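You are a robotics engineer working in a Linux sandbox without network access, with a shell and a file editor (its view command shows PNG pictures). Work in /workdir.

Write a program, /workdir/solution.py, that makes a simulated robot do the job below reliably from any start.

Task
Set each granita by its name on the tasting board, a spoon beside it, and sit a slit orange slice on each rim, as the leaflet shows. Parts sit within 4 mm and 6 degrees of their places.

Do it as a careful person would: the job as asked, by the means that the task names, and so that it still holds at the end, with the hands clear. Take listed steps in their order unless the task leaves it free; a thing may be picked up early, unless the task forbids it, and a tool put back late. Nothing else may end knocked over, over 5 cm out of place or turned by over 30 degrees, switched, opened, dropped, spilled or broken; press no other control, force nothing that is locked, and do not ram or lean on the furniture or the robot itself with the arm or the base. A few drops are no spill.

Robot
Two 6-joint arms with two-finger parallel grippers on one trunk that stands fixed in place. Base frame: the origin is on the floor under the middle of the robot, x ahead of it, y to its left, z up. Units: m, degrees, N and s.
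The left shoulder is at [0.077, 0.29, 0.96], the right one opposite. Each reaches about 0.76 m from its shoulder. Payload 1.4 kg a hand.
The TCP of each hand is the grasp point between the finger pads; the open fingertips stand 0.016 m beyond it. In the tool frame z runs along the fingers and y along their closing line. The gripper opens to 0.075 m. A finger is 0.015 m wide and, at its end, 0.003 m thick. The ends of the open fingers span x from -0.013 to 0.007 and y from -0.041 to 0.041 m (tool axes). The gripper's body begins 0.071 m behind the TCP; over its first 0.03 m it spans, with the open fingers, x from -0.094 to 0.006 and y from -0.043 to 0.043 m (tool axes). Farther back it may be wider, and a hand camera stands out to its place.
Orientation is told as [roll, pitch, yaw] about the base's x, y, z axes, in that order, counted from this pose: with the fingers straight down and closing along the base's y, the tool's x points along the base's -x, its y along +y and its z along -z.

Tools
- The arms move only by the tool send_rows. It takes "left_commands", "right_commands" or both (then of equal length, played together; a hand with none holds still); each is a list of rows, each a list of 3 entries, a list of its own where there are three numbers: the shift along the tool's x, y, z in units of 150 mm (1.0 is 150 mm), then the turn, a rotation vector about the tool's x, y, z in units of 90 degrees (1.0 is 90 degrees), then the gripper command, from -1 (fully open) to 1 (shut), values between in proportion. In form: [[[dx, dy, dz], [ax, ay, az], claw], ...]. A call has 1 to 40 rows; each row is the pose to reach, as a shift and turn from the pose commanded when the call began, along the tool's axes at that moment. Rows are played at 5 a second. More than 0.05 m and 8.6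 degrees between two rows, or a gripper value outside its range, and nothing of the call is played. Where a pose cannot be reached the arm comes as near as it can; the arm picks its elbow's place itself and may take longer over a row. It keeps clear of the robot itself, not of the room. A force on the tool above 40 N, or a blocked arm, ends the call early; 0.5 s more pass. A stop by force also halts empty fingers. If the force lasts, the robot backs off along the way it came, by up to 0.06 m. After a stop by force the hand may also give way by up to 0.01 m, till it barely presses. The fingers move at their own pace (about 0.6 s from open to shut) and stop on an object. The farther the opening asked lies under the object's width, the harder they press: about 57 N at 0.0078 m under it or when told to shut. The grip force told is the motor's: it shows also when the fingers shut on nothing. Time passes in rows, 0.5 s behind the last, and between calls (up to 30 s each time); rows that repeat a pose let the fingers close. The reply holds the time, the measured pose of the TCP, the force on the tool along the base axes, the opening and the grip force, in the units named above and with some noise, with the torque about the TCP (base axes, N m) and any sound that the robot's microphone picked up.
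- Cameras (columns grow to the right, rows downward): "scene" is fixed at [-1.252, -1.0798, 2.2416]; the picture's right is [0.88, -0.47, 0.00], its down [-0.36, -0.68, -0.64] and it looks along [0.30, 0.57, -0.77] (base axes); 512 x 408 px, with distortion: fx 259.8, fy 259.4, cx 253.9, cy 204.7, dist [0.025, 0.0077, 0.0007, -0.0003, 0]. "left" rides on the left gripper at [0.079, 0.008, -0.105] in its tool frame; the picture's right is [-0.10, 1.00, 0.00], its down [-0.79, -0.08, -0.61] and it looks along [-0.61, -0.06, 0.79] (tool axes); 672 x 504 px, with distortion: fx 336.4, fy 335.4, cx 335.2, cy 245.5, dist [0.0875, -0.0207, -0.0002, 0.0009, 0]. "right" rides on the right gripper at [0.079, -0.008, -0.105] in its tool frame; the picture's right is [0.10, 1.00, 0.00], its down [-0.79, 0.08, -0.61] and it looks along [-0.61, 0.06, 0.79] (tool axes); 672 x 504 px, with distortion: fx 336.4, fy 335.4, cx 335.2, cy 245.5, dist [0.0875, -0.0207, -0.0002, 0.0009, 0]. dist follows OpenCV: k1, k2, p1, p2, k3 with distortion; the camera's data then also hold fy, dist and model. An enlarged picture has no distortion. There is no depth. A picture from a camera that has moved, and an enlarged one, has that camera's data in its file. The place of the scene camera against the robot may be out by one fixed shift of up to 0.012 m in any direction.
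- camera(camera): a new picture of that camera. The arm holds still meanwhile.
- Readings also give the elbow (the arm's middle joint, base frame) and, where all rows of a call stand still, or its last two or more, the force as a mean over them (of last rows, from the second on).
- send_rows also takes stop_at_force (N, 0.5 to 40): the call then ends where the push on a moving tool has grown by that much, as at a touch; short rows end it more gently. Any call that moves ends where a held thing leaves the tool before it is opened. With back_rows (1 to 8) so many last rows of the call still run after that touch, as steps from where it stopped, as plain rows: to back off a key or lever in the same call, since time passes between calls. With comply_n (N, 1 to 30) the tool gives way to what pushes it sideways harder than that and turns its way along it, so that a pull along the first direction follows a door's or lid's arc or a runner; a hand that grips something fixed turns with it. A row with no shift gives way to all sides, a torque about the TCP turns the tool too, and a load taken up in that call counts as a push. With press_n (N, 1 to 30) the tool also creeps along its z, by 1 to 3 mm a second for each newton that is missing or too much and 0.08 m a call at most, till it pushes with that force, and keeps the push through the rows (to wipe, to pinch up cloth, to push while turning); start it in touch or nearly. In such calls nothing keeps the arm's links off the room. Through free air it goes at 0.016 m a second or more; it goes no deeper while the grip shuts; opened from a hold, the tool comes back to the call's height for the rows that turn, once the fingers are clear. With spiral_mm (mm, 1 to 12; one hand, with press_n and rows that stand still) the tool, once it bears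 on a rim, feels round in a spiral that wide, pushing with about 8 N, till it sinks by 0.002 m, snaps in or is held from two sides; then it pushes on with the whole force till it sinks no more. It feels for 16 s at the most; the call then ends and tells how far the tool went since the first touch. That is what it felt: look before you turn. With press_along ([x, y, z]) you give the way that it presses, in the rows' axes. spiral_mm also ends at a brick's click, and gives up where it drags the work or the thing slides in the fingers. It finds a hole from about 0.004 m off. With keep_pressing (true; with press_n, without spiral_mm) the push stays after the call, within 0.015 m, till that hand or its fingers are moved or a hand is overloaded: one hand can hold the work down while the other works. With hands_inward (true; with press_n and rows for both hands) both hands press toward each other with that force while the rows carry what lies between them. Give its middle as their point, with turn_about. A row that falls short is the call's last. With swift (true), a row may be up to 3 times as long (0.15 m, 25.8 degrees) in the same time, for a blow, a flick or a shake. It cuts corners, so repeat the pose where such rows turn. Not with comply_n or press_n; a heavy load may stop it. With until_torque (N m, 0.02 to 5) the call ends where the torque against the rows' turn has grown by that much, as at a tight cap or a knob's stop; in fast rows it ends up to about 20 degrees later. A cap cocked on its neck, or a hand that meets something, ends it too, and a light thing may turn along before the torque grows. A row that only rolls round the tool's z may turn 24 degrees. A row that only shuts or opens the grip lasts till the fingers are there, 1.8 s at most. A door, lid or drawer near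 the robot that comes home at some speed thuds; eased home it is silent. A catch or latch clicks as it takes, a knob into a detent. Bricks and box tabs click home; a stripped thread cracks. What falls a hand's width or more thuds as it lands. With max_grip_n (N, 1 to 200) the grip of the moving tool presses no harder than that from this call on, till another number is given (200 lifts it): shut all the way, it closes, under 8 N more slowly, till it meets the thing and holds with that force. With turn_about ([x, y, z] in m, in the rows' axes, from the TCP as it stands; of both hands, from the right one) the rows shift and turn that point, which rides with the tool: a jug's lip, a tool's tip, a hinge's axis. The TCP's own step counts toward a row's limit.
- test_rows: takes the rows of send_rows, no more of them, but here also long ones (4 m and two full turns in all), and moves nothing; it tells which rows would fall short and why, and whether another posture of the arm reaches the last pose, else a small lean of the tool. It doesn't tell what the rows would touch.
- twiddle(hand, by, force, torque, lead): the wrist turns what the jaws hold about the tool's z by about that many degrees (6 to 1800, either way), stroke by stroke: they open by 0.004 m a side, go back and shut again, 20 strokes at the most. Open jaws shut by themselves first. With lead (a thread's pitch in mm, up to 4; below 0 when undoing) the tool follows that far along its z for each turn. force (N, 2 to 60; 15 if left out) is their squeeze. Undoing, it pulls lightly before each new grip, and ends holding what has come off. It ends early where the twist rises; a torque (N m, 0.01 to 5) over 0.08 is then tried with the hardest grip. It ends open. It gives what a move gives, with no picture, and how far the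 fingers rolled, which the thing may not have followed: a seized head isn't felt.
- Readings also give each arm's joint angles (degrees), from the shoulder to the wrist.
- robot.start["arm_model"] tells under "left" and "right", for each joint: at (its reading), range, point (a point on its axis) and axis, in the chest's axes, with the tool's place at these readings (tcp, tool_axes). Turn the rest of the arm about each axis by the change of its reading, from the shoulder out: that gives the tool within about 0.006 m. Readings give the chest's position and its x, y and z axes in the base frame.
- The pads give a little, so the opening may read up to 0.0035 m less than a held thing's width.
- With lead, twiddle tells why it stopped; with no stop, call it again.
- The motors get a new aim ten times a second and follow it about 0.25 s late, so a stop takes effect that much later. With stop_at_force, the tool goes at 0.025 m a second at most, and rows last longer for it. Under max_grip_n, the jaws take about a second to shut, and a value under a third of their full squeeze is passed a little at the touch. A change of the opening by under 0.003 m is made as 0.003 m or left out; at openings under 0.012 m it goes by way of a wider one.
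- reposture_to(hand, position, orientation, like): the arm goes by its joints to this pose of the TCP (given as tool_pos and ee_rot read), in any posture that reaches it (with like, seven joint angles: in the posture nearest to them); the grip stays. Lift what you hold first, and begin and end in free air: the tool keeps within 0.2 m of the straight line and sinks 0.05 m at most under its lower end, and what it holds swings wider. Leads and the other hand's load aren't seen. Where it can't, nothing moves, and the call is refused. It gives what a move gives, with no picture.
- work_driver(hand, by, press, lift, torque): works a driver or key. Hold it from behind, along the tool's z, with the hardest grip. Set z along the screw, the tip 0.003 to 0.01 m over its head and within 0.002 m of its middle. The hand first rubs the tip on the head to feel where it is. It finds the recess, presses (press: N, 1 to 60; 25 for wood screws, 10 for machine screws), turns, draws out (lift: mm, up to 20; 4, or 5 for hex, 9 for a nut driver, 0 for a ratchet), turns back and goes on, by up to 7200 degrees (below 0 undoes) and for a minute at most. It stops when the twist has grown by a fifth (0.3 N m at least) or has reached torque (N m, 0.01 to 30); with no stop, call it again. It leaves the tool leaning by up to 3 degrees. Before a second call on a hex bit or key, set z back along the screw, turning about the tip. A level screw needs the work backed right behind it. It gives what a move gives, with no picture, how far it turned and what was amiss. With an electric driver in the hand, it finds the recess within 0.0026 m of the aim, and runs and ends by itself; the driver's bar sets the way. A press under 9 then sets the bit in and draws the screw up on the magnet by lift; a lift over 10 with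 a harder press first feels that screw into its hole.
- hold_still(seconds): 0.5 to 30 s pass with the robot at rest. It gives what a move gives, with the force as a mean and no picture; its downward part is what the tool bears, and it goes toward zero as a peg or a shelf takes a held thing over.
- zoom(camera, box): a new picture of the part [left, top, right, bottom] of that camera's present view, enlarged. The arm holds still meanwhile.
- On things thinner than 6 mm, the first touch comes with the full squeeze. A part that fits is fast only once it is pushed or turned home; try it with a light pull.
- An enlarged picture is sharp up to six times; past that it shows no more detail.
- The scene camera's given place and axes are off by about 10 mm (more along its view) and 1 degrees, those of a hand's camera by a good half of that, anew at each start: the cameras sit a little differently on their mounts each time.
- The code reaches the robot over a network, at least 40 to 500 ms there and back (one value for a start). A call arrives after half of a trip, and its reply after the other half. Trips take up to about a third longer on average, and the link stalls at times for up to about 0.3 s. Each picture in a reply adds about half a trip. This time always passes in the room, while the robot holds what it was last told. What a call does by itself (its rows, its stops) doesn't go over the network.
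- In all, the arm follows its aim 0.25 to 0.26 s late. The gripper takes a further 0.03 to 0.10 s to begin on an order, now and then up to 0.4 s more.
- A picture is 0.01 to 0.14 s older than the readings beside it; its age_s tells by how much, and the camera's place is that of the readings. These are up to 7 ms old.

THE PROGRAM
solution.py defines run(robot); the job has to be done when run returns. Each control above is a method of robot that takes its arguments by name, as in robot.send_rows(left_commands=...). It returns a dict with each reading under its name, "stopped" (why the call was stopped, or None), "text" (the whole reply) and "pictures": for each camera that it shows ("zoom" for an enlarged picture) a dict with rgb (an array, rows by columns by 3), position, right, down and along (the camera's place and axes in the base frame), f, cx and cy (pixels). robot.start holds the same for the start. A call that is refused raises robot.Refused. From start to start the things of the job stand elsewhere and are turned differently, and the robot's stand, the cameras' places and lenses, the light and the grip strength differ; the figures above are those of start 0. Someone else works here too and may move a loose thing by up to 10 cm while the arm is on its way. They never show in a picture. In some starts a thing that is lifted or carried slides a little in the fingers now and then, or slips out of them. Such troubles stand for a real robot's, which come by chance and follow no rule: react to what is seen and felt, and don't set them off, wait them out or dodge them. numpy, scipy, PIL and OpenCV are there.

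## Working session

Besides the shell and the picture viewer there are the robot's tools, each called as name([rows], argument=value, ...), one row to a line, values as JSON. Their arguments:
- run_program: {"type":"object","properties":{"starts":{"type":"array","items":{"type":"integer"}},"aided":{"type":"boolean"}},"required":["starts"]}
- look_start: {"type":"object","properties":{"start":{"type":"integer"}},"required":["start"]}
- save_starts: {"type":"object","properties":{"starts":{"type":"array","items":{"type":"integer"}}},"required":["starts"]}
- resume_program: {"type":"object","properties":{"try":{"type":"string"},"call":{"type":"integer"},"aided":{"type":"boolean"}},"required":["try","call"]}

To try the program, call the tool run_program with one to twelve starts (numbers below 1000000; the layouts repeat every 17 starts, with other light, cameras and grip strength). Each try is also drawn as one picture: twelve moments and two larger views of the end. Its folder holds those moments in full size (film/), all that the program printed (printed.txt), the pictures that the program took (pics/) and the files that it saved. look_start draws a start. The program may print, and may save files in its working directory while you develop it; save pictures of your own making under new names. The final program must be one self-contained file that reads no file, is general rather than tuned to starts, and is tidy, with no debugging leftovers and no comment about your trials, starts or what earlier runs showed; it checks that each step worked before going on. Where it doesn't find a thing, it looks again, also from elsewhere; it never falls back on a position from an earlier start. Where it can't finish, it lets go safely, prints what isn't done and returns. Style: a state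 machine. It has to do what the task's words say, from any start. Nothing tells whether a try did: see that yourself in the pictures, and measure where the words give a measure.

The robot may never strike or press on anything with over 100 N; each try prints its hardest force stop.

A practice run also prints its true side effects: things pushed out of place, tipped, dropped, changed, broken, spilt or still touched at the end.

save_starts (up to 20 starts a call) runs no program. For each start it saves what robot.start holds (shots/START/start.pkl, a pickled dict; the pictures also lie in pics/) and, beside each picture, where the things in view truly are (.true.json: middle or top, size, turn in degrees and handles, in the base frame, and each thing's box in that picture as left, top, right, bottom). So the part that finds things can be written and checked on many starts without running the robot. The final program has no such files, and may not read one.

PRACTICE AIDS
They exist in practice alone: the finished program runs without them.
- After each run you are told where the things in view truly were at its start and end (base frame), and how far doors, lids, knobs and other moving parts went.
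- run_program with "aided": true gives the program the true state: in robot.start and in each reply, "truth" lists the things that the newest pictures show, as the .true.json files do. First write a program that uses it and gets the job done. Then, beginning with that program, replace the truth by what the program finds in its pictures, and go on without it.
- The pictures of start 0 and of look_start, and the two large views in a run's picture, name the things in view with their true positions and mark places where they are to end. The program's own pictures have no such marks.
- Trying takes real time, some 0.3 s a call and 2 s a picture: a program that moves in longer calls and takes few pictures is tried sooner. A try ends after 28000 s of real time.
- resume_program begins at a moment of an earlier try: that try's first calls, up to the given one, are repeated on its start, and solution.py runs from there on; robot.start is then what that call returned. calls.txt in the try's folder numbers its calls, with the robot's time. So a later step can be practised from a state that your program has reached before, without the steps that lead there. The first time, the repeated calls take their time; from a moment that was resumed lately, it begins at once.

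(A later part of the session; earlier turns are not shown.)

View /workdir/lay.png

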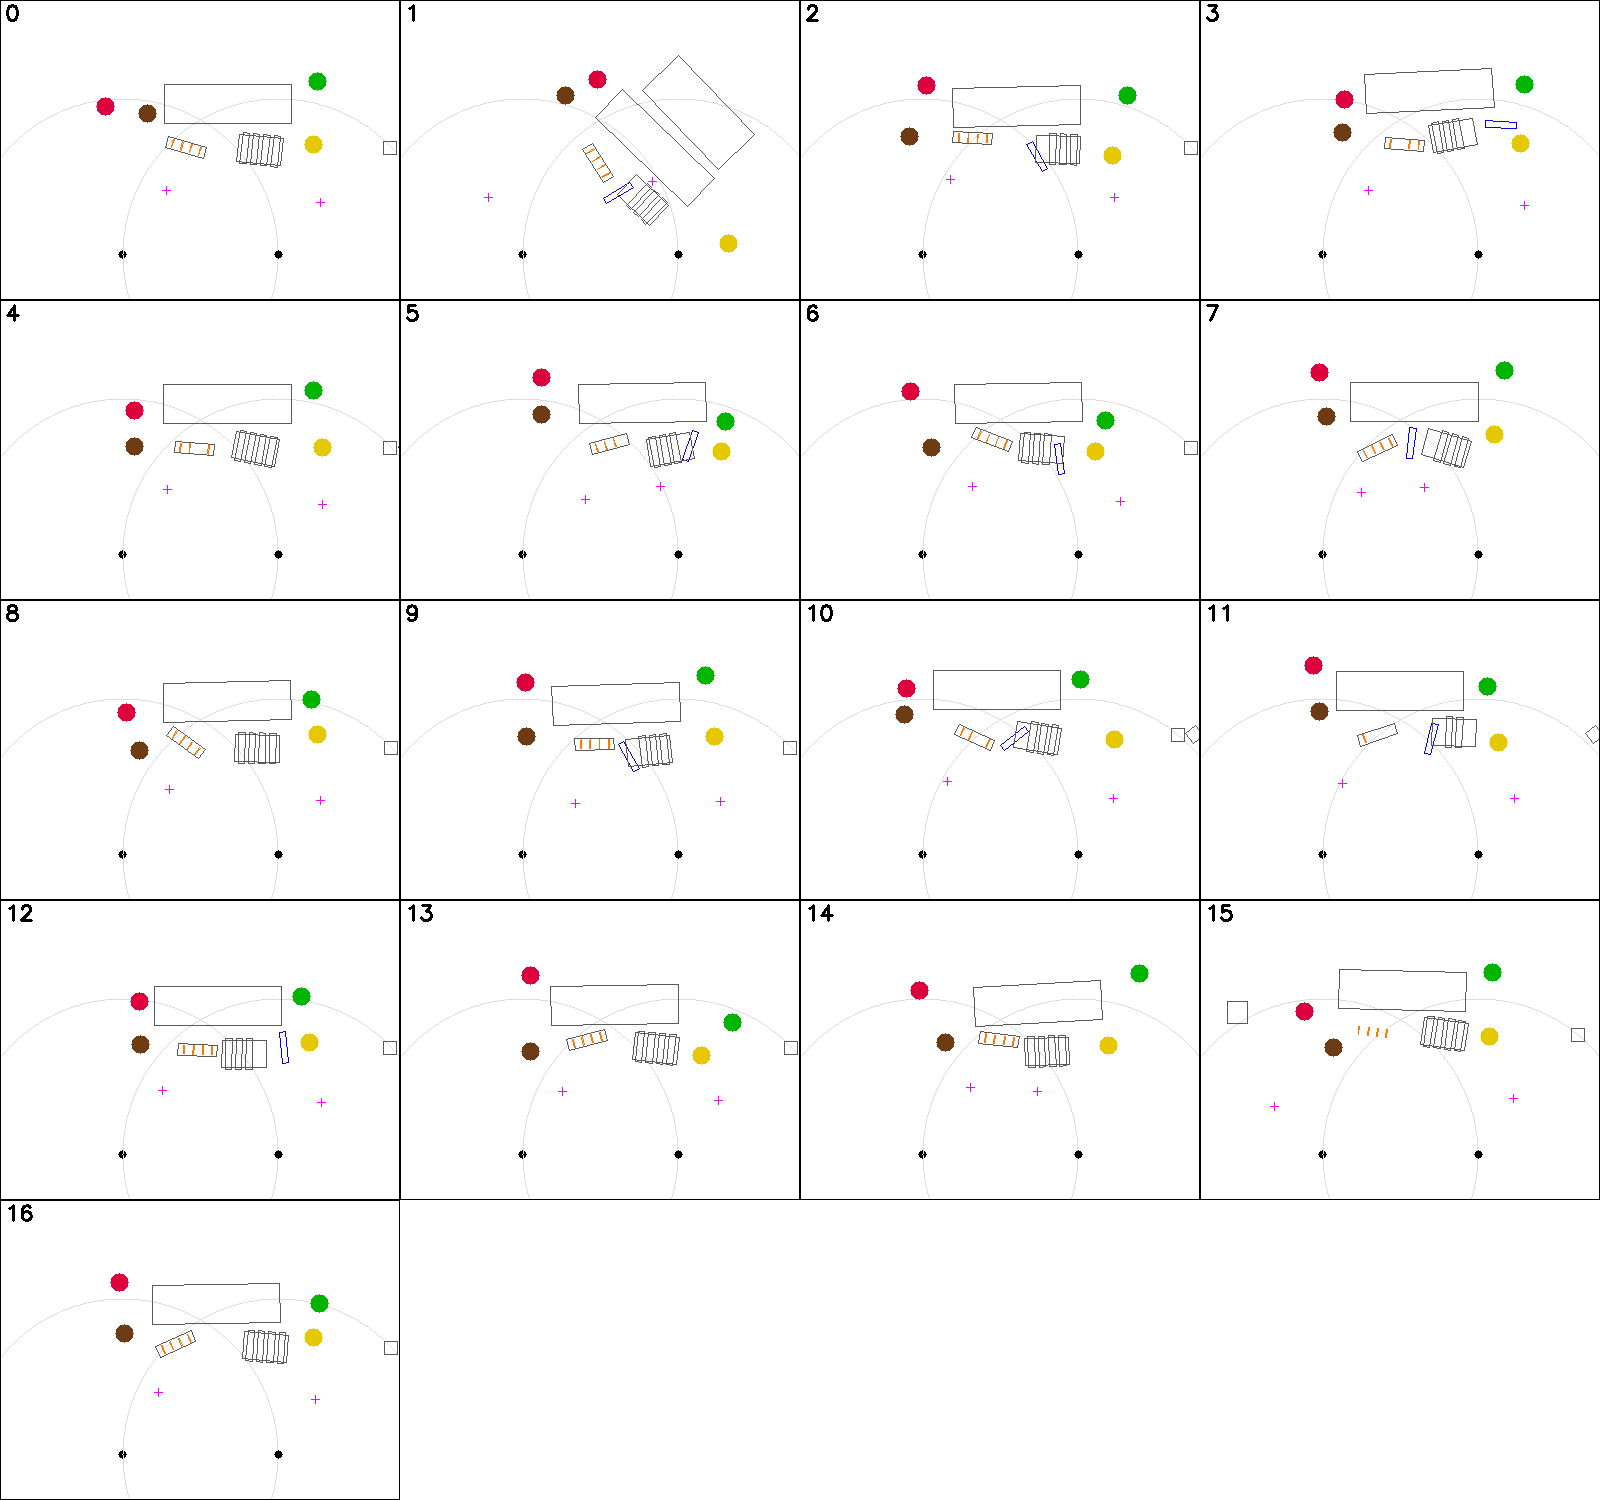

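```bash
cd /workdir; cat > km.py <<'E'
import pickle,numpy as np
from scipy.spatial.transform import Rotation as Rot
np.set_printoptions(precision=4,suppress=True,linewidth=160)
for s in (0,1,2,5,7,15):
  d=pickle.load(open(f'shots/{s}/start.pkl','rb'))
  for h in('left','right'):
    m=d['arm_model'][h]
    P=np.array(m['point']);A=np.array(m['axis']);tcp=np.array(m['tcp']);R=np.array(m['tool_axes']).T
    tgt=[0,0,0,90,90,90,0]
    for j in range(7):
        if j==2: continue
        r=Rot.from_rotvec(A[j]/np.linalg.norm(A[j])*np.radians(tgt[j]-m['at'][j])).as_matrix()
        for k in range(j+1,7):
            P[k]=P[j]+r@(P[k]-P[j]);A[k]=r@A[k]
        tcp=P[j]+r@(tcp-P[j]);R=r@R
    if s==0: print(P,A,R,sep='\n')
    print(s,h,tcp,P[3],P[4],P[5],P[6])
    p=d['pictures'][h]
    Rt=Rot.from_euler('xyz',d[h+'_ee_rot'],degrees=True).as_matrix()@np.diag([-1,1,-1])
    print('    cam',Rt.T@(p['position']-d[h+'_tool_pos']),Rt.T@p['right'],Rt.T@p['along'],p['f'],p['fy'],p['cx'],p['cy'],p['dist'])
E
python3 km.py
```

```text
[[ 0.06    0.3    -0.0409]
 [ 0.08    0.3    -0.    ]
 [ 0.08    0.3    -0.    ]
 [ 0.0801  0.3     0.264 ]
 [ 0.325   0.3     0.324 ]
 [ 0.3645  0.3     0.25  ]
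 [ 0.325   0.3     0.2147]]
[[ 0.  0. -1.]
 [-0.  1.  0.]
 [ 0.  0.  0.]
 [-0.  1.  0.]
 [-0.  1.  0.]
 [ 1.  0. -0.]
 [-0.  0.  1.]]
[[-1.     -0.      0.    ]
 [-0.      1.     -0.    ]
 [ 0.0001  0.     -1.    ]]
0 left [0.281  0.3    0.0836] [0.0801 0.3    0.264 ] [0.325 0.3   0.324] [0.3645 0.3    0.25  ] [0.325  0.3    0.2147]
    cam [ 0.0792  0.0085 -0.105 ] [-0.0967  0.9953  0.0008] [-0.6085 -0.0599  0.7914] 336.4 335.4 335.2 245.5 [ 0.0875 -0.0207 -0.0002  0.0009  0.    ]
[[ 0.06   -0.3    -0.0409]
 [ 0.0799 -0.3    -0.    ]
 [ 0.0799 -0.3    -0.    ]
 [ 0.08   -0.2999  0.264 ]
 [ 0.325  -0.3     0.324 ]
 [ 0.3645 -0.3     0.25  ]
 [ 0.3251 -0.3     0.2147]]
[[ 0.      0.      1.    ]
 [ 0.      1.      0.    ]
 [ 0.      0.      0.    ]
 [ 0.      1.      0.    ]
 [ 0.      1.     -0.    ]
 [-1.     -0.      0.0001]
 [-0.0001 -0.0001 -1.0001]]
[[-1.     -0.     -0.0001]
 [ 0.      1.     -0.0001]
 [ 0.0001 -0.     -1.0001]]
0 right [ 0.281  -0.3     0.0837] [ 0.08   -0.2999  0.264 ] [ 0.325 -0.3    0.324] [ 0.3645 -0.3     0.25  ] [ 0.3251 -0.3     0.2147]
    cam [ 0.0789 -0.0081 -0.1052] [ 0.0986  0.9951 -0.0004] [-0.608   0.0606  0.7917] 336.4 335.4 335.2 245.5 [ 0.0875 -0.0207 -0.0002  0.0009  0.    ]
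1 left [0.281  0.3    0.0836] [0.08  0.3   0.264] [0.325 0.3   0.324] [0.3645 0.3    0.25  ] [0.325  0.3    0.2146]
    cam [ 0.0791  0.0083 -0.1048] [-0.0978  0.9952 -0.0008] [-0.6093 -0.0593  0.7907] 336.4 335.4 335.2 245.5 [ 0.0875 -0.0207 -0.0002  0.0009  0.    ]
1 right [ 0.281  -0.3     0.0837] [ 0.08  -0.3    0.264] [ 0.325  -0.3     0.3241] [ 0.3645 -0.3     0.25  ] [ 0.325  -0.3     0.2147]
    cam [ 0.0793 -0.0078 -0.1051] [0.0962 0.9954 0.0003] [-0.6089  0.0586  0.791 ] 336.4 335.4 335.2 245.5 [ 0.0875 -0.0207 -0.0002  0.0009  0.    ]
2 left [0.281  0.3    0.0837] [0.08  0.3   0.264] [0.325  0.2999 0.324 ] [0.3645 0.3    0.25  ] [0.325  0.3    0.2147]
    cam [ 0.0794  0.0085 -0.1054] [-0.0969  0.9953  0.0002] [-0.6092 -0.0595  0.7908] 336.4 335.4 335.2 245.5 [ 0.0875 -0.0207 -0.0002  0.0009  0.    ]
2 right [ 0.281  -0.3     0.0837] [ 0.08  -0.3    0.264] [ 0.325 -0.3    0.324] [ 0.3645 -0.3001  0.25  ] [ 0.325  -0.3     0.2147]
    cam [ 0.0788 -0.008  -0.1053] [ 0.099   0.995  -0.0003] [-0.6099  0.061   0.79  ] 336.4 335.4 335.2 245.5 [ 0.0875 -0.0207 -0.0002  0.0009  0.    ]
5 left [0.2809 0.2999 0.0837] [0.08  0.3   0.264] [0.325  0.2999 0.324 ] [0.3645 0.2999 0.25  ] [0.3249 0.3    0.2147]
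    cam [ 0.0799  0.0084 -0.1051] [-0.0992  0.995  -0.0015] [-0.6093 -0.0596  0.7907] 336.4 335.4 335.2 245.5 [ 0.0875 -0.0207 -0.0002  0.0009  0.    ]
5 right [ 0.281  -0.3001  0.0837] [ 0.0799 -0.3     0.264 ] [ 0.325 -0.3    0.324] [ 0.3645 -0.3     0.25  ] [ 0.325  -0.3     0.2147]
    cam [ 0.0786 -0.0076 -0.105 ] [ 0.0967  0.9953 -0.001 ] [-0.6088  0.0599  0.7911] 336.4 335.4 335.2 245.5 [ 0.0875 -0.0207 -0.0002  0.0009  0.    ]
7 left [0.2809 0.3    0.0837] [0.08  0.3   0.264] [0.325 0.3   0.324] [0.3645 0.3    0.25  ] [0.325  0.3    0.2147]
    cam [ 0.0797  0.0076 -0.105 ] [-0.0978  0.9952 -0.002 ] [-0.6091 -0.0583  0.7909] 336.4 335.4 335.2 245.5 [ 0.0875 -0.0207 -0.0002  0.0009  0.    ]
7 right [ 0.281  -0.3     0.0837] [ 0.08  -0.3    0.264] [ 0.325  -0.2999  0.324 ] [ 0.3644 -0.3     0.2499] [ 0.325  -0.3     0.2147]
    cam [ 0.0793 -0.0074 -0.1051] [ 0.0953  0.9954 -0.0013] [-0.6101  0.0594  0.7901] 336.4 335.4 335.2 245.5 [ 0.0875 -0.0207 -0.0002  0.0009  0.    ]
15 left [0.281  0.2999 0.0837] [0.08  0.3   0.264] [0.325 0.3   0.324] [0.3645 0.3    0.25  ] [0.325  0.3    0.2147]
    cam [ 0.0789  0.0073 -0.1051] [-0.0967  0.9952 -0.0017] [-0.6095 -0.0578  0.7907] 336.4 335.4 335.2 245.5 [ 0.0875 -0.0207 -0.0002  0.0009  0.    ]
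15 right [ 0.281  -0.2999  0.0837] [ 0.08   -0.2999  0.264 ] [ 0.3249 -0.2999  0.3241] [ 0.3644 -0.3     0.25  ] [ 0.325  -0.3     0.2147]
    cam [ 0.0793 -0.0078 -0.105 ] [ 0.0979  0.9951 -0.0022] [-0.6089  0.0617  0.7908] 336.4 335.4 335.2 245.5 [ 0.0875 -0.0207 -0.0002  0.0009  0.    ]
```

```bash
cd /workdir; python3 -c "
import cv2,numpy as np
ims=[cv2.resize(cv2.imread(f'shots/{s}/pics/000_{h}.png'),(448,336),interpolation=cv2.INTER_AREA)[::-1,::-1] for s in (2,3,5,7,9,11,14,15) for h in ('left','right')]
cv2.imwrite('m.png',np.vstack([np.hstack(ims[i*4:i*4+4]) for i in range(4)]))
"
```

```text
(no output)
```

View /workdir/m.png

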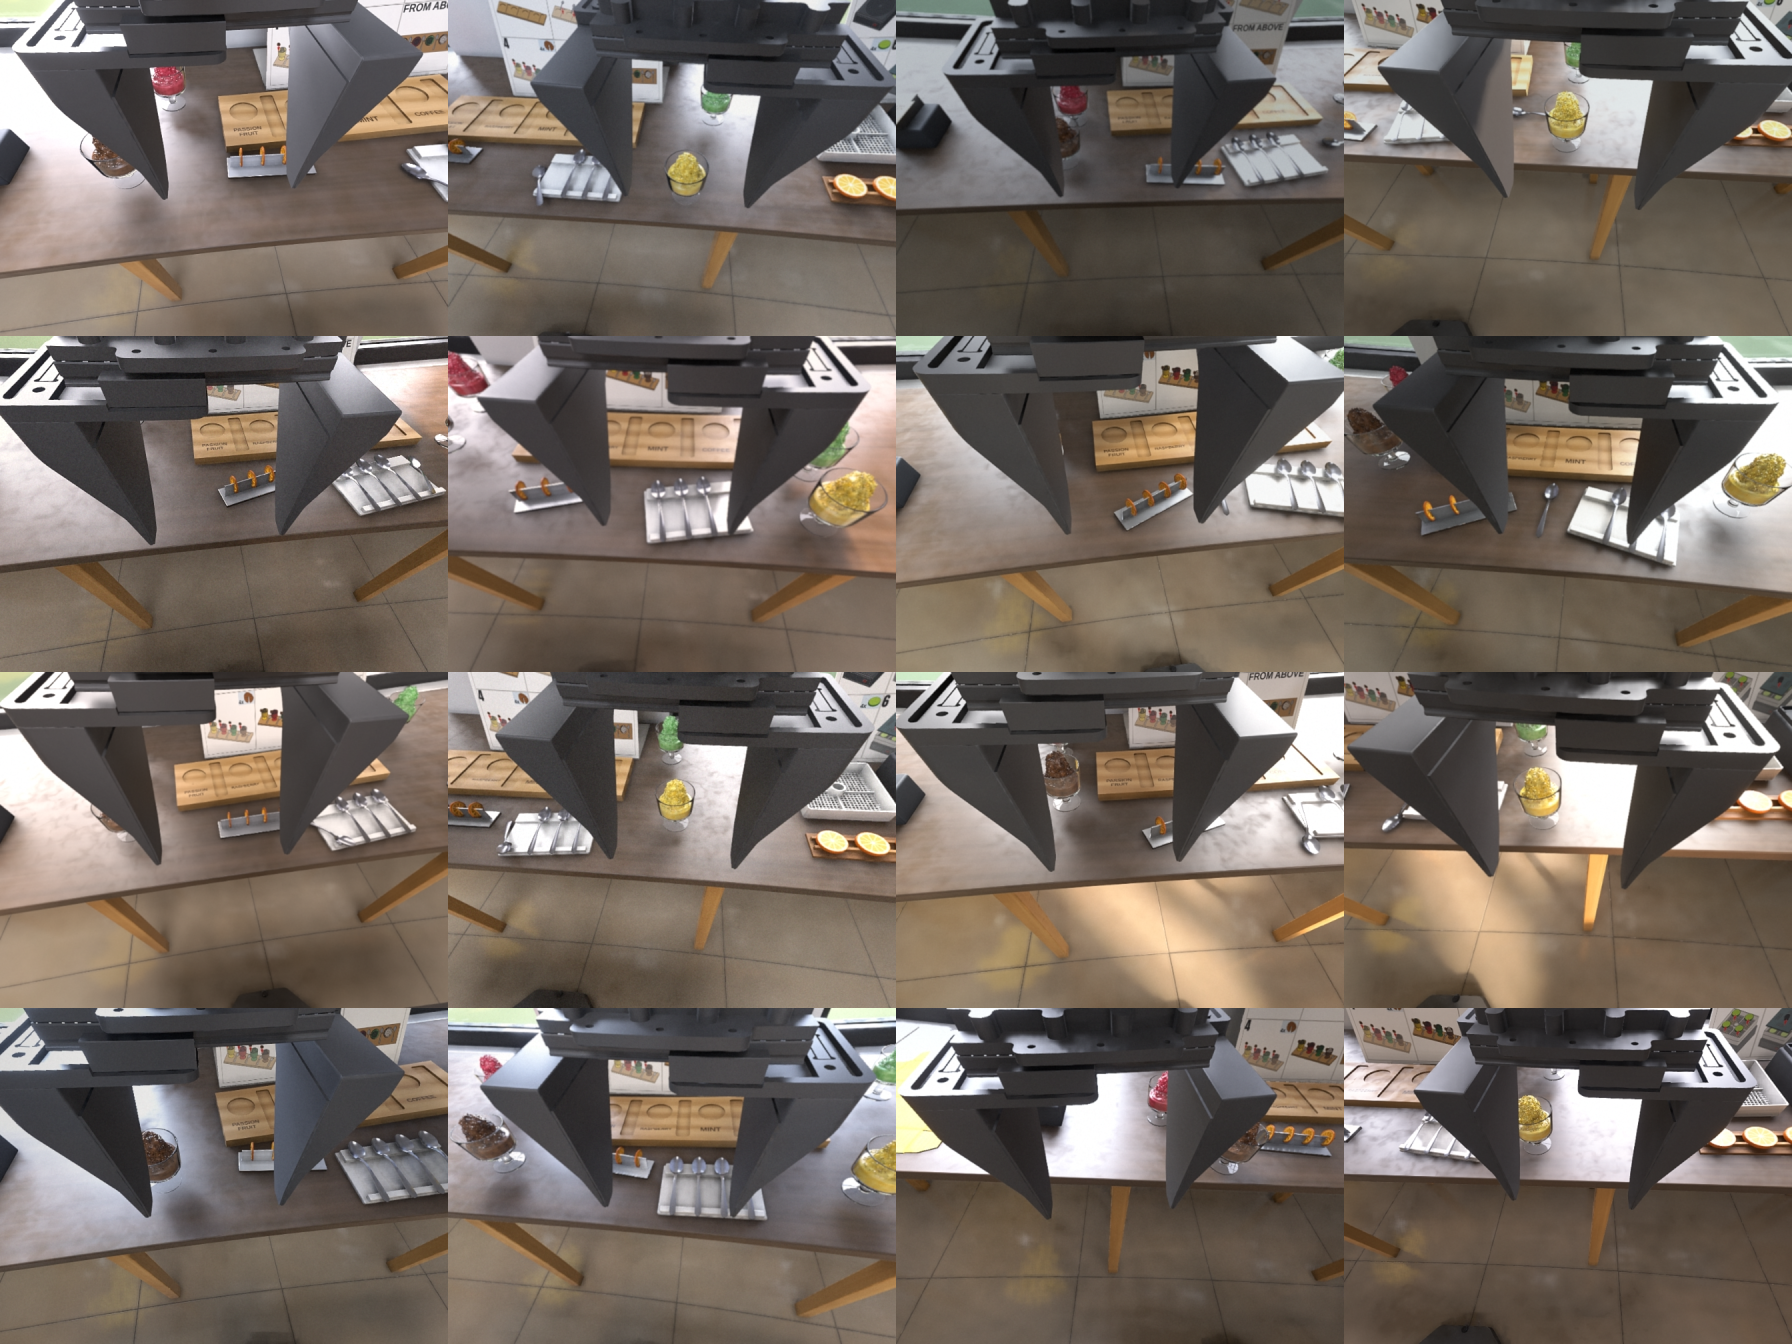

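```bash
cd /workdir; mkdir -p dev; cat > dev/kin.py <<'E'
import math
import numpy as np
import cv2
from scipy.spatial.transform import Rotation as Rot

DOWN = np.diag([-1.0, 1.0, -1.0])
SIDE = {"left": 1.0, "right": -1.0}
Q_LO = np.array([-148, -88, 2, -88, -88, -118.0])
Q_HI = np.array([148, 118, 175, 88, 88, 118.0])

def unit(v):
    v = np.asarray(v, float)
    return v / np.linalg.norm(v)
def rx(a):
    c, s = math.cos(math.radians(a)), math.sin(math.radians(a)); return np.array([[1, 0, 0], [0, c, -s], [0, s, c]])
def ry(a):
    c, s = math.cos(math.radians(a)), math.sin(math.radians(a)); return np.array([[c, 0, s], [0, 1, 0], [-s, 0, c]])
def rz(a):
    c, s = math.cos(math.radians(a)), math.sin(math.radians(a)); return np.array([[c, -s, 0], [s, c, 0], [0, 0, 1]])
def pose(R, p):
    T = np.eye(4); T[:3, :3] = R; T[:3, 3] = p; return T
def q_from_reading(hand, a):
    s = SIDE[hand]
    return np.array([-s * a[0], a[1], a[3], a[4], s * (a[5] - 90), s * a[6]])
def q_to_reading(hand, q):
    s = SIDE[hand]
    return [float(x) for x in (-s * q[0], q[1], 0.0, q[2], q[3], 90 + s * q[4], s * q[5])]
def chain(hand, q):
    R1 = rz(q[0]); p2 = np.array([0.06, 0.3 * SIDE[hand], 0.96]) + R1 @ [0.02, 0, 0]
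    p3 = p2 + R1 @ ry(q[1]) @ [0, 0, 0.264]
    p4 = p3 + R1 @ ry(q[1] + q[2] - 90) @ [0.245, 0, 0.06]
    R4 = R1 @ ry(q[1] + q[2] + q[3] - 180)
    p5 = p4 + R4 @ [0, 0, -0.074]
    R = R4 @ rx(q[4]) @ rz(q[5]) @ DOWN
    return [p2, p3, p4, p5], pose(R, p5 + R @ [0.044, 0, 0.1663])
def fk(hand, q):
    return chain(hand, q)[1]
def ik(hand, T, margin=0.0):
    R = T[:3, :3]
    w = T[:3, 3] - R @ [0.044, 0, 0.1663] - [0.06, 0.3 * SIDE[hand], 0.96]
    q1 = math.degrees(math.atan2(w[1], w[0]))
    M = rz(-q1) @ R @ DOWN
    pitch = math.atan2(M[0, 2], M[2, 2])
    q5 = math.degrees(math.asin(max(-1, min(1, -M[1, 2]))))
    q6 = math.degrees(math.atan2(M[1, 0], M[1, 1]))
    r = math.hypot(w[0], w[1]) - 0.02 + 0.074 * math.sin(pitch)
    h = w[2] + 0.074 * math.cos(pitch)
    l1, l2, kink = 0.264, math.hypot(0.245, 0.06), math.degrees(math.atan2(0.06, 0.245))
    c = (r * r + h * h - l1 * l1 - l2 * l2) / (2 * l1 * l2)
    if abs(c) > 1: return None
    b = math.acos(c)
    q2 = math.degrees(math.atan2(r, h) - math.atan2(l2 * math.sin(b), l1 + l2 * c))
    q3 = math.degrees(b) + kink
    q4 = (math.degrees(pitch) + 180 - q2 - q3 + 180) % 360 - 180
    q = np.array([q1, q2, q3, q4, q5, q6])
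    if (q < Q_LO + margin).any() or (q > Q_HI - margin).any(): return None
    return q
def tool_rot(yaw, tilt, roll=0.0):
    return rz(yaw) @ ry(-tilt) @ rz(roll) @ DOWN
def rpy(R):
    return [float(x) for x in Rot.from_matrix(R @ DOWN).as_euler("xyz", degrees=True)]
def read_pose(r, hand):
    return pose(Rot.from_euler("xyz", r[hand + "_ee_rot"], degrees=True).as_matrix() @ DOWN, r[hand + "_tool_pos"])
def mount(hand):
    s = SIDE[hand]
    right = unit([-0.0975 * s, 0.9952, 0]); along = np.array([-0.609, -0.0597 * s, 0.7909]); along = unit(along - right * (along @ right))
    return pose(np.c_[right, np.cross(along, right), along], [0.0792, 0.008 * s, -0.1051])
E
cat > dev/expl.py <<'E'
import pickle
class X:
    def __init__(s, robot):
        s.r = robot; s.last = robot.start; s.log = []; s.n=0
    def note(s, r, tag=''):
        s.last = r
        s.log.append((tag, {k: v for k, v in r.items()}))
        return r
    def go(s, hand, T):
        q = ik(hand, T)
        if q is None: print('no ik', hand, T[:3,3]); return None
        try:
            r = s.r.reposture_to(hand=hand, position=[float(x) for x in T[:3, 3]], orientation=rpy(T[:3, :3]), like=q_to_reading(hand, q))
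        except s.r.Refused as e:
            print('refused', e); return None
        M = read_pose(r, hand)
        print('go', hand, 't', r['time'], 'err', np.round((M[:3, 3] - T[:3, 3]) * 1000, 1), np.round(q_from_reading(hand, r[hand + '_joint angles']) - q, 1), r['stopped'])
        return s.note(r,'go')
    def look(s, hand, cam, at, roll=0, off=17):
        d = np.array(at, float) - cam
        yaw = math.degrees(math.atan2(d[1], d[0])); tilt = math.degrees(math.atan2(math.hypot(d[0], d[1]), -d[2]))
        R = rz(yaw) @ ry(-tilt) @ rz(roll) @ ry(off) @ DOWN
        return s.go(hand, pose(R, np.array(cam) - R @ mount(hand)[:3, 3]))
    def pic(s, cam, tag=''):
        r = s.note(s.r.camera(camera=cam),tag); s.p = r['pictures'][cam]; return s.p
    def zoom_at(s, cam, P, half, tag=''):
        p = s.p; d = np.array(P) - p['position']; z = d @ p['along']
        x,y=d @ p['right'] / z, d @ p['down'] / z; k=1+p['dist'][0]*(x*x+y*y)+p['dist'][1]*(x*x+y*y)**2
        u, v = p['cx'] + p['f'] * x*k, p['cy'] + p['f'] * y*k
        w = half / z * p['f']; H, W = p['rgb'].shape[:2]
        box = [int(max(0, u - w)), int(max(0, v - w * .75)), int(min(W, u + w)), int(min(H, v + w * .75))]
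        try:
            r = s.note(s.r.zoom(camera=cam, box=box),tag)
        except s.r.Refused as e:
            print('refused', e); return
        z = r['pictures']['zoom']; print('zoom', tag, box, z['rgb'].shape, {k: v for k, v in z.items() if k != 'rgb'})
    def save(s):
        pickle.dump(s.log, open('log.pkl', 'wb'))
E
cat > dev/e1.py <<'E'
def run(robot):
    x = X(robot)
    x.look('right', [0.42, -0.13, 1.12], [0.86, -0.107, 0.88])
    x.pic('right'); print(x.last['text'])
    x.zoom_at('right', [0.86, -0.107, 0.88], 0.24)
    x.zoom_at('right', [0.86, -0.23, 0.88], 0.11)
    x.zoom_at('right', [0.82, -0.05, 0.82], 0.11)
    x.zoom_at('right', [0.637, -0.107, 0.768], 0.26)
    x.look('right', [0.25, -0.42, 0.92], [0.484, -0.437, 0.80])
    x.pic('right')
    x.zoom_at('right', [0.484, -0.437, 0.80], 0.09)
    x.look('right', [0.33, -0.25, 1.0], [0.462, -0.231, 0.76])
    x.pic('right')
    x.zoom_at('right', [0.462, -0.231, 0.76], 0.10)
    x.look('left', [0.36, 0.26, 0.95], [0.472, 0.054, 0.78])
    x.pic('left')
    x.zoom_at('left', [0.48, 0.08, 0.78], 0.05)
    r = robot.send_rows(left_commands=[[[0,0,-0.1],[0,0,0],1]]*3)
    print(r['text'], list(r['pictures']))
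    x.pic('scene')
    x.zoom_at('scene', [0.5, 0, 0.85], 0.5)
    x.save()
E
cat dev/kin.py dev/expl.py dev/e1.py > solution.py
python3 -c "
exec(open('dev/kin.py').read())
import pickle
for s in (0,1):
  d=pickle.load(open(f'shots/{s}/start.pkl','rb'))
  for h in SIDE:
    q=q_from_reading(h,d[h+'_joint angles']);T=read_pose(d,h)
    print(np.abs(fk(h,q)-T).max(),q,ik(h,T))
"
```

```text
0.00039055158544257923 [-30.2  13.8  82.4  82.6  -1.3  29.5] [-30.20726081  13.74687356  82.41024227  82.65735666  -1.28246338
  29.51459521]
0.000457297871167682 [-33.2   6.  102.2  73.1  -0.8  32.5] [-33.18761551   5.94801246 102.22505764  73.09227464  -0.80561046
  32.47871927]
0.0018210591356191356 [ 25.5   6.1 102.2  73.3   1.4 -24.7] [ 25.49074342   6.20254947 102.13273536  73.36407464   1.33138471
 -24.6801611 ]
0.0012803079720582512 [ 16.7  13.8  92.   73.6   1.  -16. ] [ 16.6590715   13.85017303  91.9637613   73.56765602   1.07126137
 -15.96171122]
```

run_program(starts=[0], aided=true)

```text
start 0: the program ran to its end; ended at 12 s after 18 calls; force stops 0; side effects: none; picture: runs/003_start0/film.png
truly, at the start (base frame, m): tasting board middle [0.637, -0.107, 0.759], turned -90.0 degrees; tasting spoon middle [0.468, -0.172, 0.768], turned 174.0 degrees; passion fruit granita middle [0.484, -0.437, 0.803], turned -123.0 degrees; slit orange slice middle [0.486, 0.105, 0.781], turned 74.0 degrees; tasting spoon middle [0.464, -0.212, 0.768], turned 174.0 degrees; raspberry granita middle [0.629, 0.365, 0.803], turned 86.0 degrees; slit orange slice middle [0.477, 0.07, 0.781], turned 74.0 degrees; tasting spoon middle [0.46, -0.251, 0.768], turned 174.0 degrees; mint granita middle [0.725, -0.45, 0.803], turned -148.0 degrees; slit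 orange slice middle [0.467, 0.036, 0.781], turned 74.0 degrees; tasting spoon middle [0.456, -0.291, 0.768], turned 174.0 degrees; coffee granita middle [0.602, 0.201, 0.803], turned -167.0 degrees; slit orange slice middle [0.457, 0.001, 0.781], turned 74.0 degrees; garnish rail middle [0.472, 0.054, 0.767], turned -106.0 degrees; spoon rest middle [0.462, -0.231, 0.757], turned -96.0 degrees; orange slice middle [0.47, -0.732, 0.767], turned -90.0 degrees
truly, at the end (base frame, m): tasting board middle [0.637, -0.107, 0.759], turned -90.0 degrees; tasting spoon middle [0.468, -0.172, 0.768], turned 174.0 degrees; passion fruit granita middle [0.484, -0.437, 0.803], turned -123.0 degrees; slit orange slice middle [0.486, 0.105, 0.781], turned 74.0 degrees; tasting spoon middle [0.464, -0.212, 0.768], turned 174.0 degrees; raspberry granita middle [0.629, 0.365, 0.803], turned 86.0 degrees; slit orange slice middle [0.477, 0.07, 0.781], turned 74.0 degrees; tasting spoon middle [0.46, -0.251, 0.768], turned 174.0 degrees; mint granita middle [0.725, -0.45, 0.803], turned -148.0 degrees; slit orange slice middle [0.467, 0.036, 0.781], turned 74.0 degrees; tasting spoon middle [0.456, -0.291, 0.768], turned 174.0 degrees; coffee granita middle [0.602, 0.201, 0.803], turned -167.0 degrees; slit orange slice middle [0.457, 0.001, 0.781], turned 74.0 degrees; spoon rest middle [0.462, -0.231, 0.757], turned -96.0 degrees; garnish rail middle [0.472, 0.054, 0.767], turned -106.0 degrees; label middle [0.53, 0.575, 0.826], turned -90.0 degrees
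2, -0.1469]), 'f': 1419.2, 'cx': 230.1, 'cy': 997.0, 'age_s': 0.037}
zoom  [32, 0, 666, 59] (506, 672, 3) {'position': array([ 0.4129, -0.1308,  1.1263]), 'right': array([-0.1527,  0.9862, -0.0632]), 'down': array([0.1359, 0.0843, 0.9871]), 'along': array([ 0.9789,  0.1421, -0.1469]), 'f': 381.3, 'cx': 322.9, 'cy': 284.0, 'age_s': 0.027}
go right t 5.1 err [-4.8  0.6 -7.6] [ 0.4  1.4 -1.1  2.7 -1.6 -1.3] None
zoom  [204, 38, 447, 221] (506, 672, 3) {'position': array([ 0.2508, -0.4182,  0.9201]), 'right': array([ 0.0191,  0.9979, -0.0613]), 'down': array([0.1446, 0.0578, 0.9878]), 'along': array([ 0.9893, -0.0278, -0.1432]), 'f': 940.6, 'cx': 362.5, 'cy': 569.3, 'age_s': 0.023}
go right t 7.1 err [5.6 8.2 1.9] [ 0.3 -1.3  1.6 -3.4  2.2  1.4] None
zoom  [179, 9, 444, 208] (506, 672, 3) {'position': array([ 0.3271, -0.2496,  0.9998]), 'right': array([-0.2552,  0.9668, -0.0037]), 'down': array([0.612 , 0.1645, 0.7736]), 'along': array([ 0.7485,  0.1952, -0.6337]), 'f': 865.4, 'cx': 394.9, 'cy': 594.6, 'age_s': 0.038}
go left t 9.0 err [-13.8   7.5 -14.2] [-0.3  2.1 -1.1  4.5  2.6  4.4] None
zoom  [310, 74, 441, 172] (506, 672, 3) {'position': array([0.358 , 0.2602, 0.9468]), 'right': array([0.9069, 0.4199, 0.0346]), 'down': array([ 0.0971, -0.2883,  0.9526]), 'along': array([ 0.41  , -0.8606, -0.3022]), 'f': 1746.2, 'cx': 130.0, 'cy': 878.8, 'age_s': 0.047}
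time: 10.9
left_tool_pos: [0.4146, 0.1518, 0.9195]
left_ee_rot: [0.4, -36.4, -61.1]
left_contact_force: [2.6, -1.4, -1.0]
left_mean force: [4.12, -2.01, -0.89]
left_torque: [0.0, -0.04, 0.07]
left_gripper_width: 0.0
left_finger_force: 43.6
left_joint angles: [16.1, 9.0, 0.0, 112.3, 31.0, 65.5, -38.7]
left_elbow: [0.1191, 0.2828, 1.2209]
right_tool_pos: [0.425, -0.2243, 0.9154]
right_ee_rot: [1.0, -13.0, 9.0]
right_contact_force: [-7.0, -1.3, -2.0]
right_mean force: [-6.55, -1.16, -1.93]
right_torque: [0.1, -0.05, 0.07]
right_gripper_width: 0.075
right_finger_force: 0.1
right_joint angles: [11.3, 20.8, 0.0, 93.7, 52.4, 89.5, 2.2]
right_elbow: [0.172, -0.2778, 1.2071]
left joints allow a turn about the tool's z of: [80.0, -160.0]
chest position: [-0.0, -0.0001, 0.96]
chest axes: [[1.0, 0.0, 0.0], [0.0, 1.0, 0.0], [0.0, 0.0, 1.0]] []
zoom  [318, 104, 436, 193] (410, 512, 3) {'position': array([-1.252 , -1.0798,  2.2416]), 'right': array([ 0.8837, -0.4681,  0.    ]), 'down': array([-0.3591, -0.6779, -0.6415]), 'along': array([ 0.3003,  0.5669, -0.7671]), 'f': 1147.0, 'cx': -281.7, 'cy': 452.1, 'age_s': 0.024}
```

```bash
cd /workdir/runs/003_start0; ls . pics film; head -c 2500 printed.txt; cat calls.txt | cut -c1-150 | head -8
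```

```text
.:
calls.txt
film
film.png
log.pkl
pics
printed.txt
solution.py

film:
00_0s.png
01_0s.png
02_5s.png
03_5s.png
04_5s.png
05_11s.png
06_11s.png
07_11s.png
08_11s.png
09_11s.png
10_12s.png
11_12s.png

pics:
000_left.json
000_left.png
000_right.json
000_right.png
000_scene.json
000_scene.png
002_right.json
002_right.png
003_zoom.json
003_zoom.png
004_zoom.json
004_zoom.png
005_zoom.json
005_zoom.png
006_zoom.json
006_zoom.png
009_right.json
009_right.png
010_zoom.json
010_zoom.png
012_right.json
012_right.png
013_zoom.json
013_zoom.png
015_left.json
015_left.png
016_zoom.json
016_zoom.png
019_scene.json
019_scene.png
020_zoom.json
020_zoom.png
go right t 1.6 err [-9.5  6.2  5. ] [ 0.6 -1.2  0.4  0.9  2.1  1.9] None
taken
zoom  [143, 0, 481, 243] (506, 672, 3) {'position': array([ 0.4128, -0.1308,  1.1263]), 'right': array([-0.1537,  0.9861, -0.0632]), 'down': array([0.1359, 0.0844, 0.9871]), 'along': array([ 0.9787,  0.1431, -0.147 ]), 'f': 682.6, 'cx': 380.9, 'cy': 495.7, 'age_s': 0.02}
zoom  [139, 41, 301, 162] (506, 672, 3) {'position': array([ 0.4129, -0.1308,  1.1263]), 'right': array([-0.153 ,  0.9862, -0.0632]), 'down': array([0.1359, 0.0843, 0.9871]), 'along': array([ 0.9789,  0.1424, -0.1469]), 'f': 1436.4, 'cx': 814.1, 'cy': 851.9, 'age_s': 0.023}
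zoom  [280, 3, 442, 125] (506, 672, 3) {'position': array([ 0.4129, -0.1308,  1.1263]), 'right': array([-0.1528,  0.9862, -0.0632]), 'down': array([0.1359, 0.0843, 0.9871]), 'along': array([ 0.9789,  0.1422, -0.1469]), 'f': 1419.2, 'cx': 230.1, 'cy': 997.0, 'age_s': 0.037}
zoom  [32, 0, 666, 59] (506, 672, 3) {'position': array([ 0.4129, -0.1308,  1.1263]), 'right': array([-0.1527,  0.9862, -0.0632]), 'down': array([0.1359, 0.0843, 0.9871]), 'along': array([ 0.9789,  0.1421, -0.1469]), 'f': 381.3, 'cx': 322.9, 'cy': 284.0, 'age_s': 0.027}
go right t 5.1 err [-4.8  0.6 -7.6] [ 0.4  1.4 -1.1  2.7 -1.6 -1.3] None
zoom  [204, 38, 447, 221] (506, 672, 3) {'position': array([ 0.2508, -0.4182,  0.9201]), 'right': array([ 0.0191,  0.9979, -0.0613]), 'down': array([0.1446, 0.0578, 0.9878]), 'along': array([ 0.9893, -0.0278, -0.1432]), 'f': 940.6, 'cx': 362.5, 'cy': 569.3, 'age_s': 0.023}
go right t 7.1 err [5.6 8.2 1.9] [ 0.3 -1.3  1.6 -3.4  2.2  1.4] None
zoom  [179, 9, 444, 208] (506, 672, 3) {'position': array([ 0.3271, -0.2496,  0.9998]), 'right': array([-0.2552,  0.9668, -0.0037]), 'down': array([0.612 , 0.1645, 0.7736]), 'along': array([ 0.7485,  0.1952, -0.6337]), 'f': 865.4, 'cx': 394.9, 'cy': 594.6, 'age_s': 0.038}
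go left t 9.0 err [-13.8   7.5 -14.2] [-0.3  2.1 -1.1  4.5  2.6  4.4] None
zoom  [310, 74, 441, 172] (506, 672, 3) {'position': array([0.358 , 0.2602, 0.9468]), 'right': array([0.9069, 0.4199, 0.0346]), 'down': array([ 0.0971, -0.2883,  0.9526]), 'along': array([ 0.41  , -0.8606, -0.3022]), 'f': 1746.2, 'cx': 130.0, 'cy': 878.8, 'age_s': 0.047}
time: 10.9
left_tool_pos: [0.4146, 0.1518, 0.9195]
left_ee_rot: [0.4, -36.4, -61.1]
left_contact_force: [2.6, -1.4, -1.0]
left_mean force: [4.12, -2.01, -0.89]
left_torque: [0.0, -0.04, 0.07]
left_gripper_width: 0.0
left_finger_force: 43.6
left_joint angles: [16.1, 9.0, 0.0, 112.3, 31.0, 65.1 1.6 s reposture_to
2 1.8 s camera
3 2.1 s zoom
4 2.4 s zoom
5 2.7 s zoom
6 3.0 s zoom
7 5.1 s reposture_to
8 5.3 s camera
```

View /workdir/runs/003_start0/film.png

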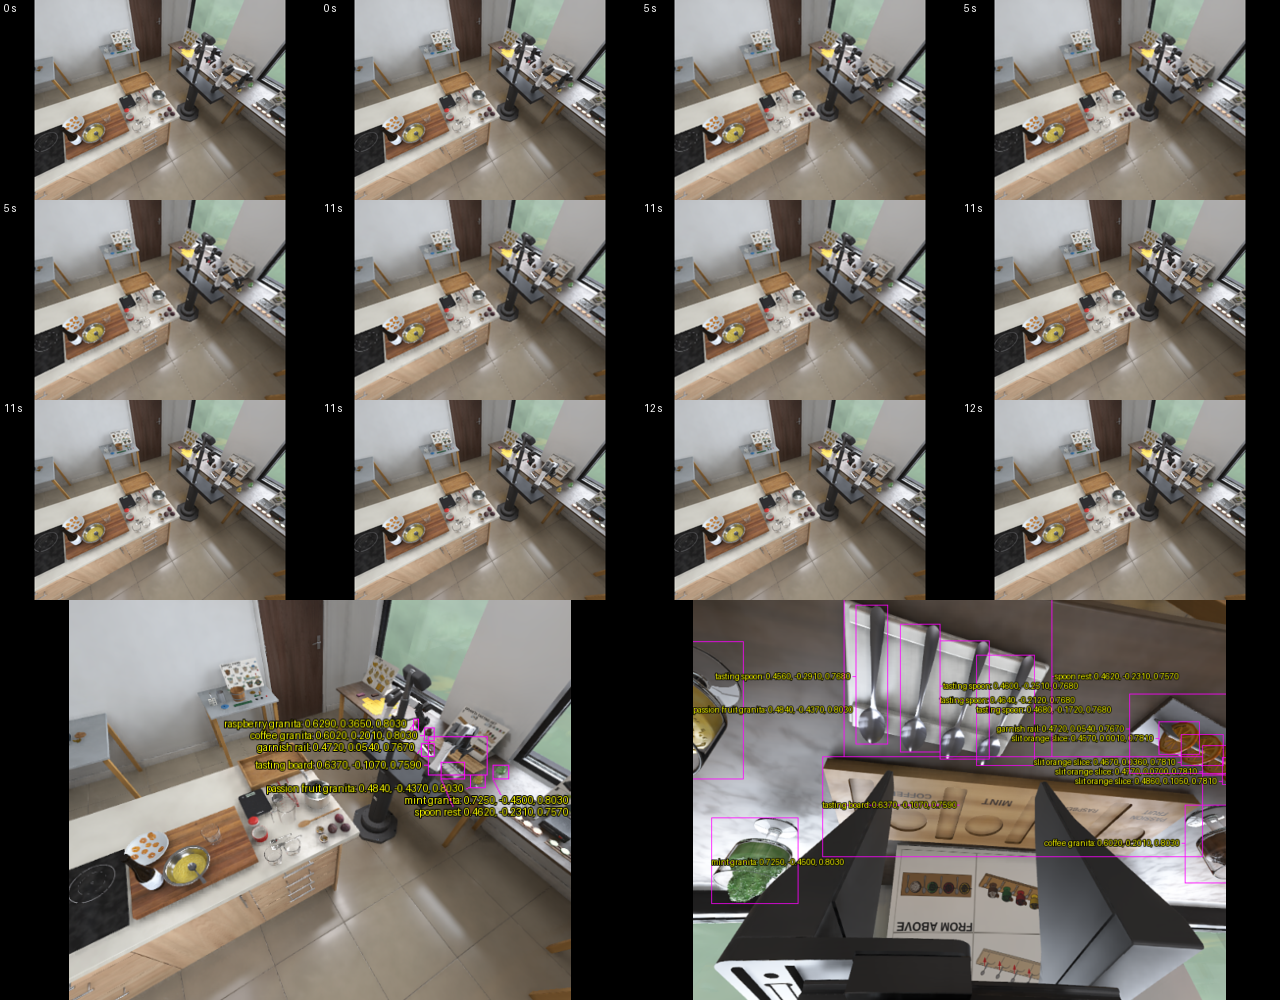

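```bash
cd /workdir; cat > mont.py <<'E'
import sys,cv2,numpy as np,glob
# usage: mont.py dir cols scale n1 n2 ...
d,cols,sc=sys.argv[1],int(sys.argv[2]),float(sys.argv[3])
ims=[]
for n in sys.argv[4:]:
    f=glob.glob(f'{d}/pics/{int(n):03d}_*.png')[0] if n.isdigit() else f'{d}/{n}'
    im=cv2.imread(f)
    if im.shape[1]==672 and n.isdigit(): im=im[::-1,::-1]
    im=cv2.resize(im,(int(672*sc),int(504*sc)),interpolation=cv2.INTER_AREA if sc<1 else cv2.INTER_CUBIC)
    cv2.putText(im,n,(3,14),0,.5,(0,255,255),1); ims.append(im)
while len(ims)%cols: ims.append(ims[0]*0)
cv2.imwrite('m.png',np.vstack([np.hstack(ims[i:i+cols]) for i in range(0,len(ims),cols)]))
E
python3 mont.py runs/003_start0 2 1.2 3 4 5 10 13 16
```

```text
(no output)
```

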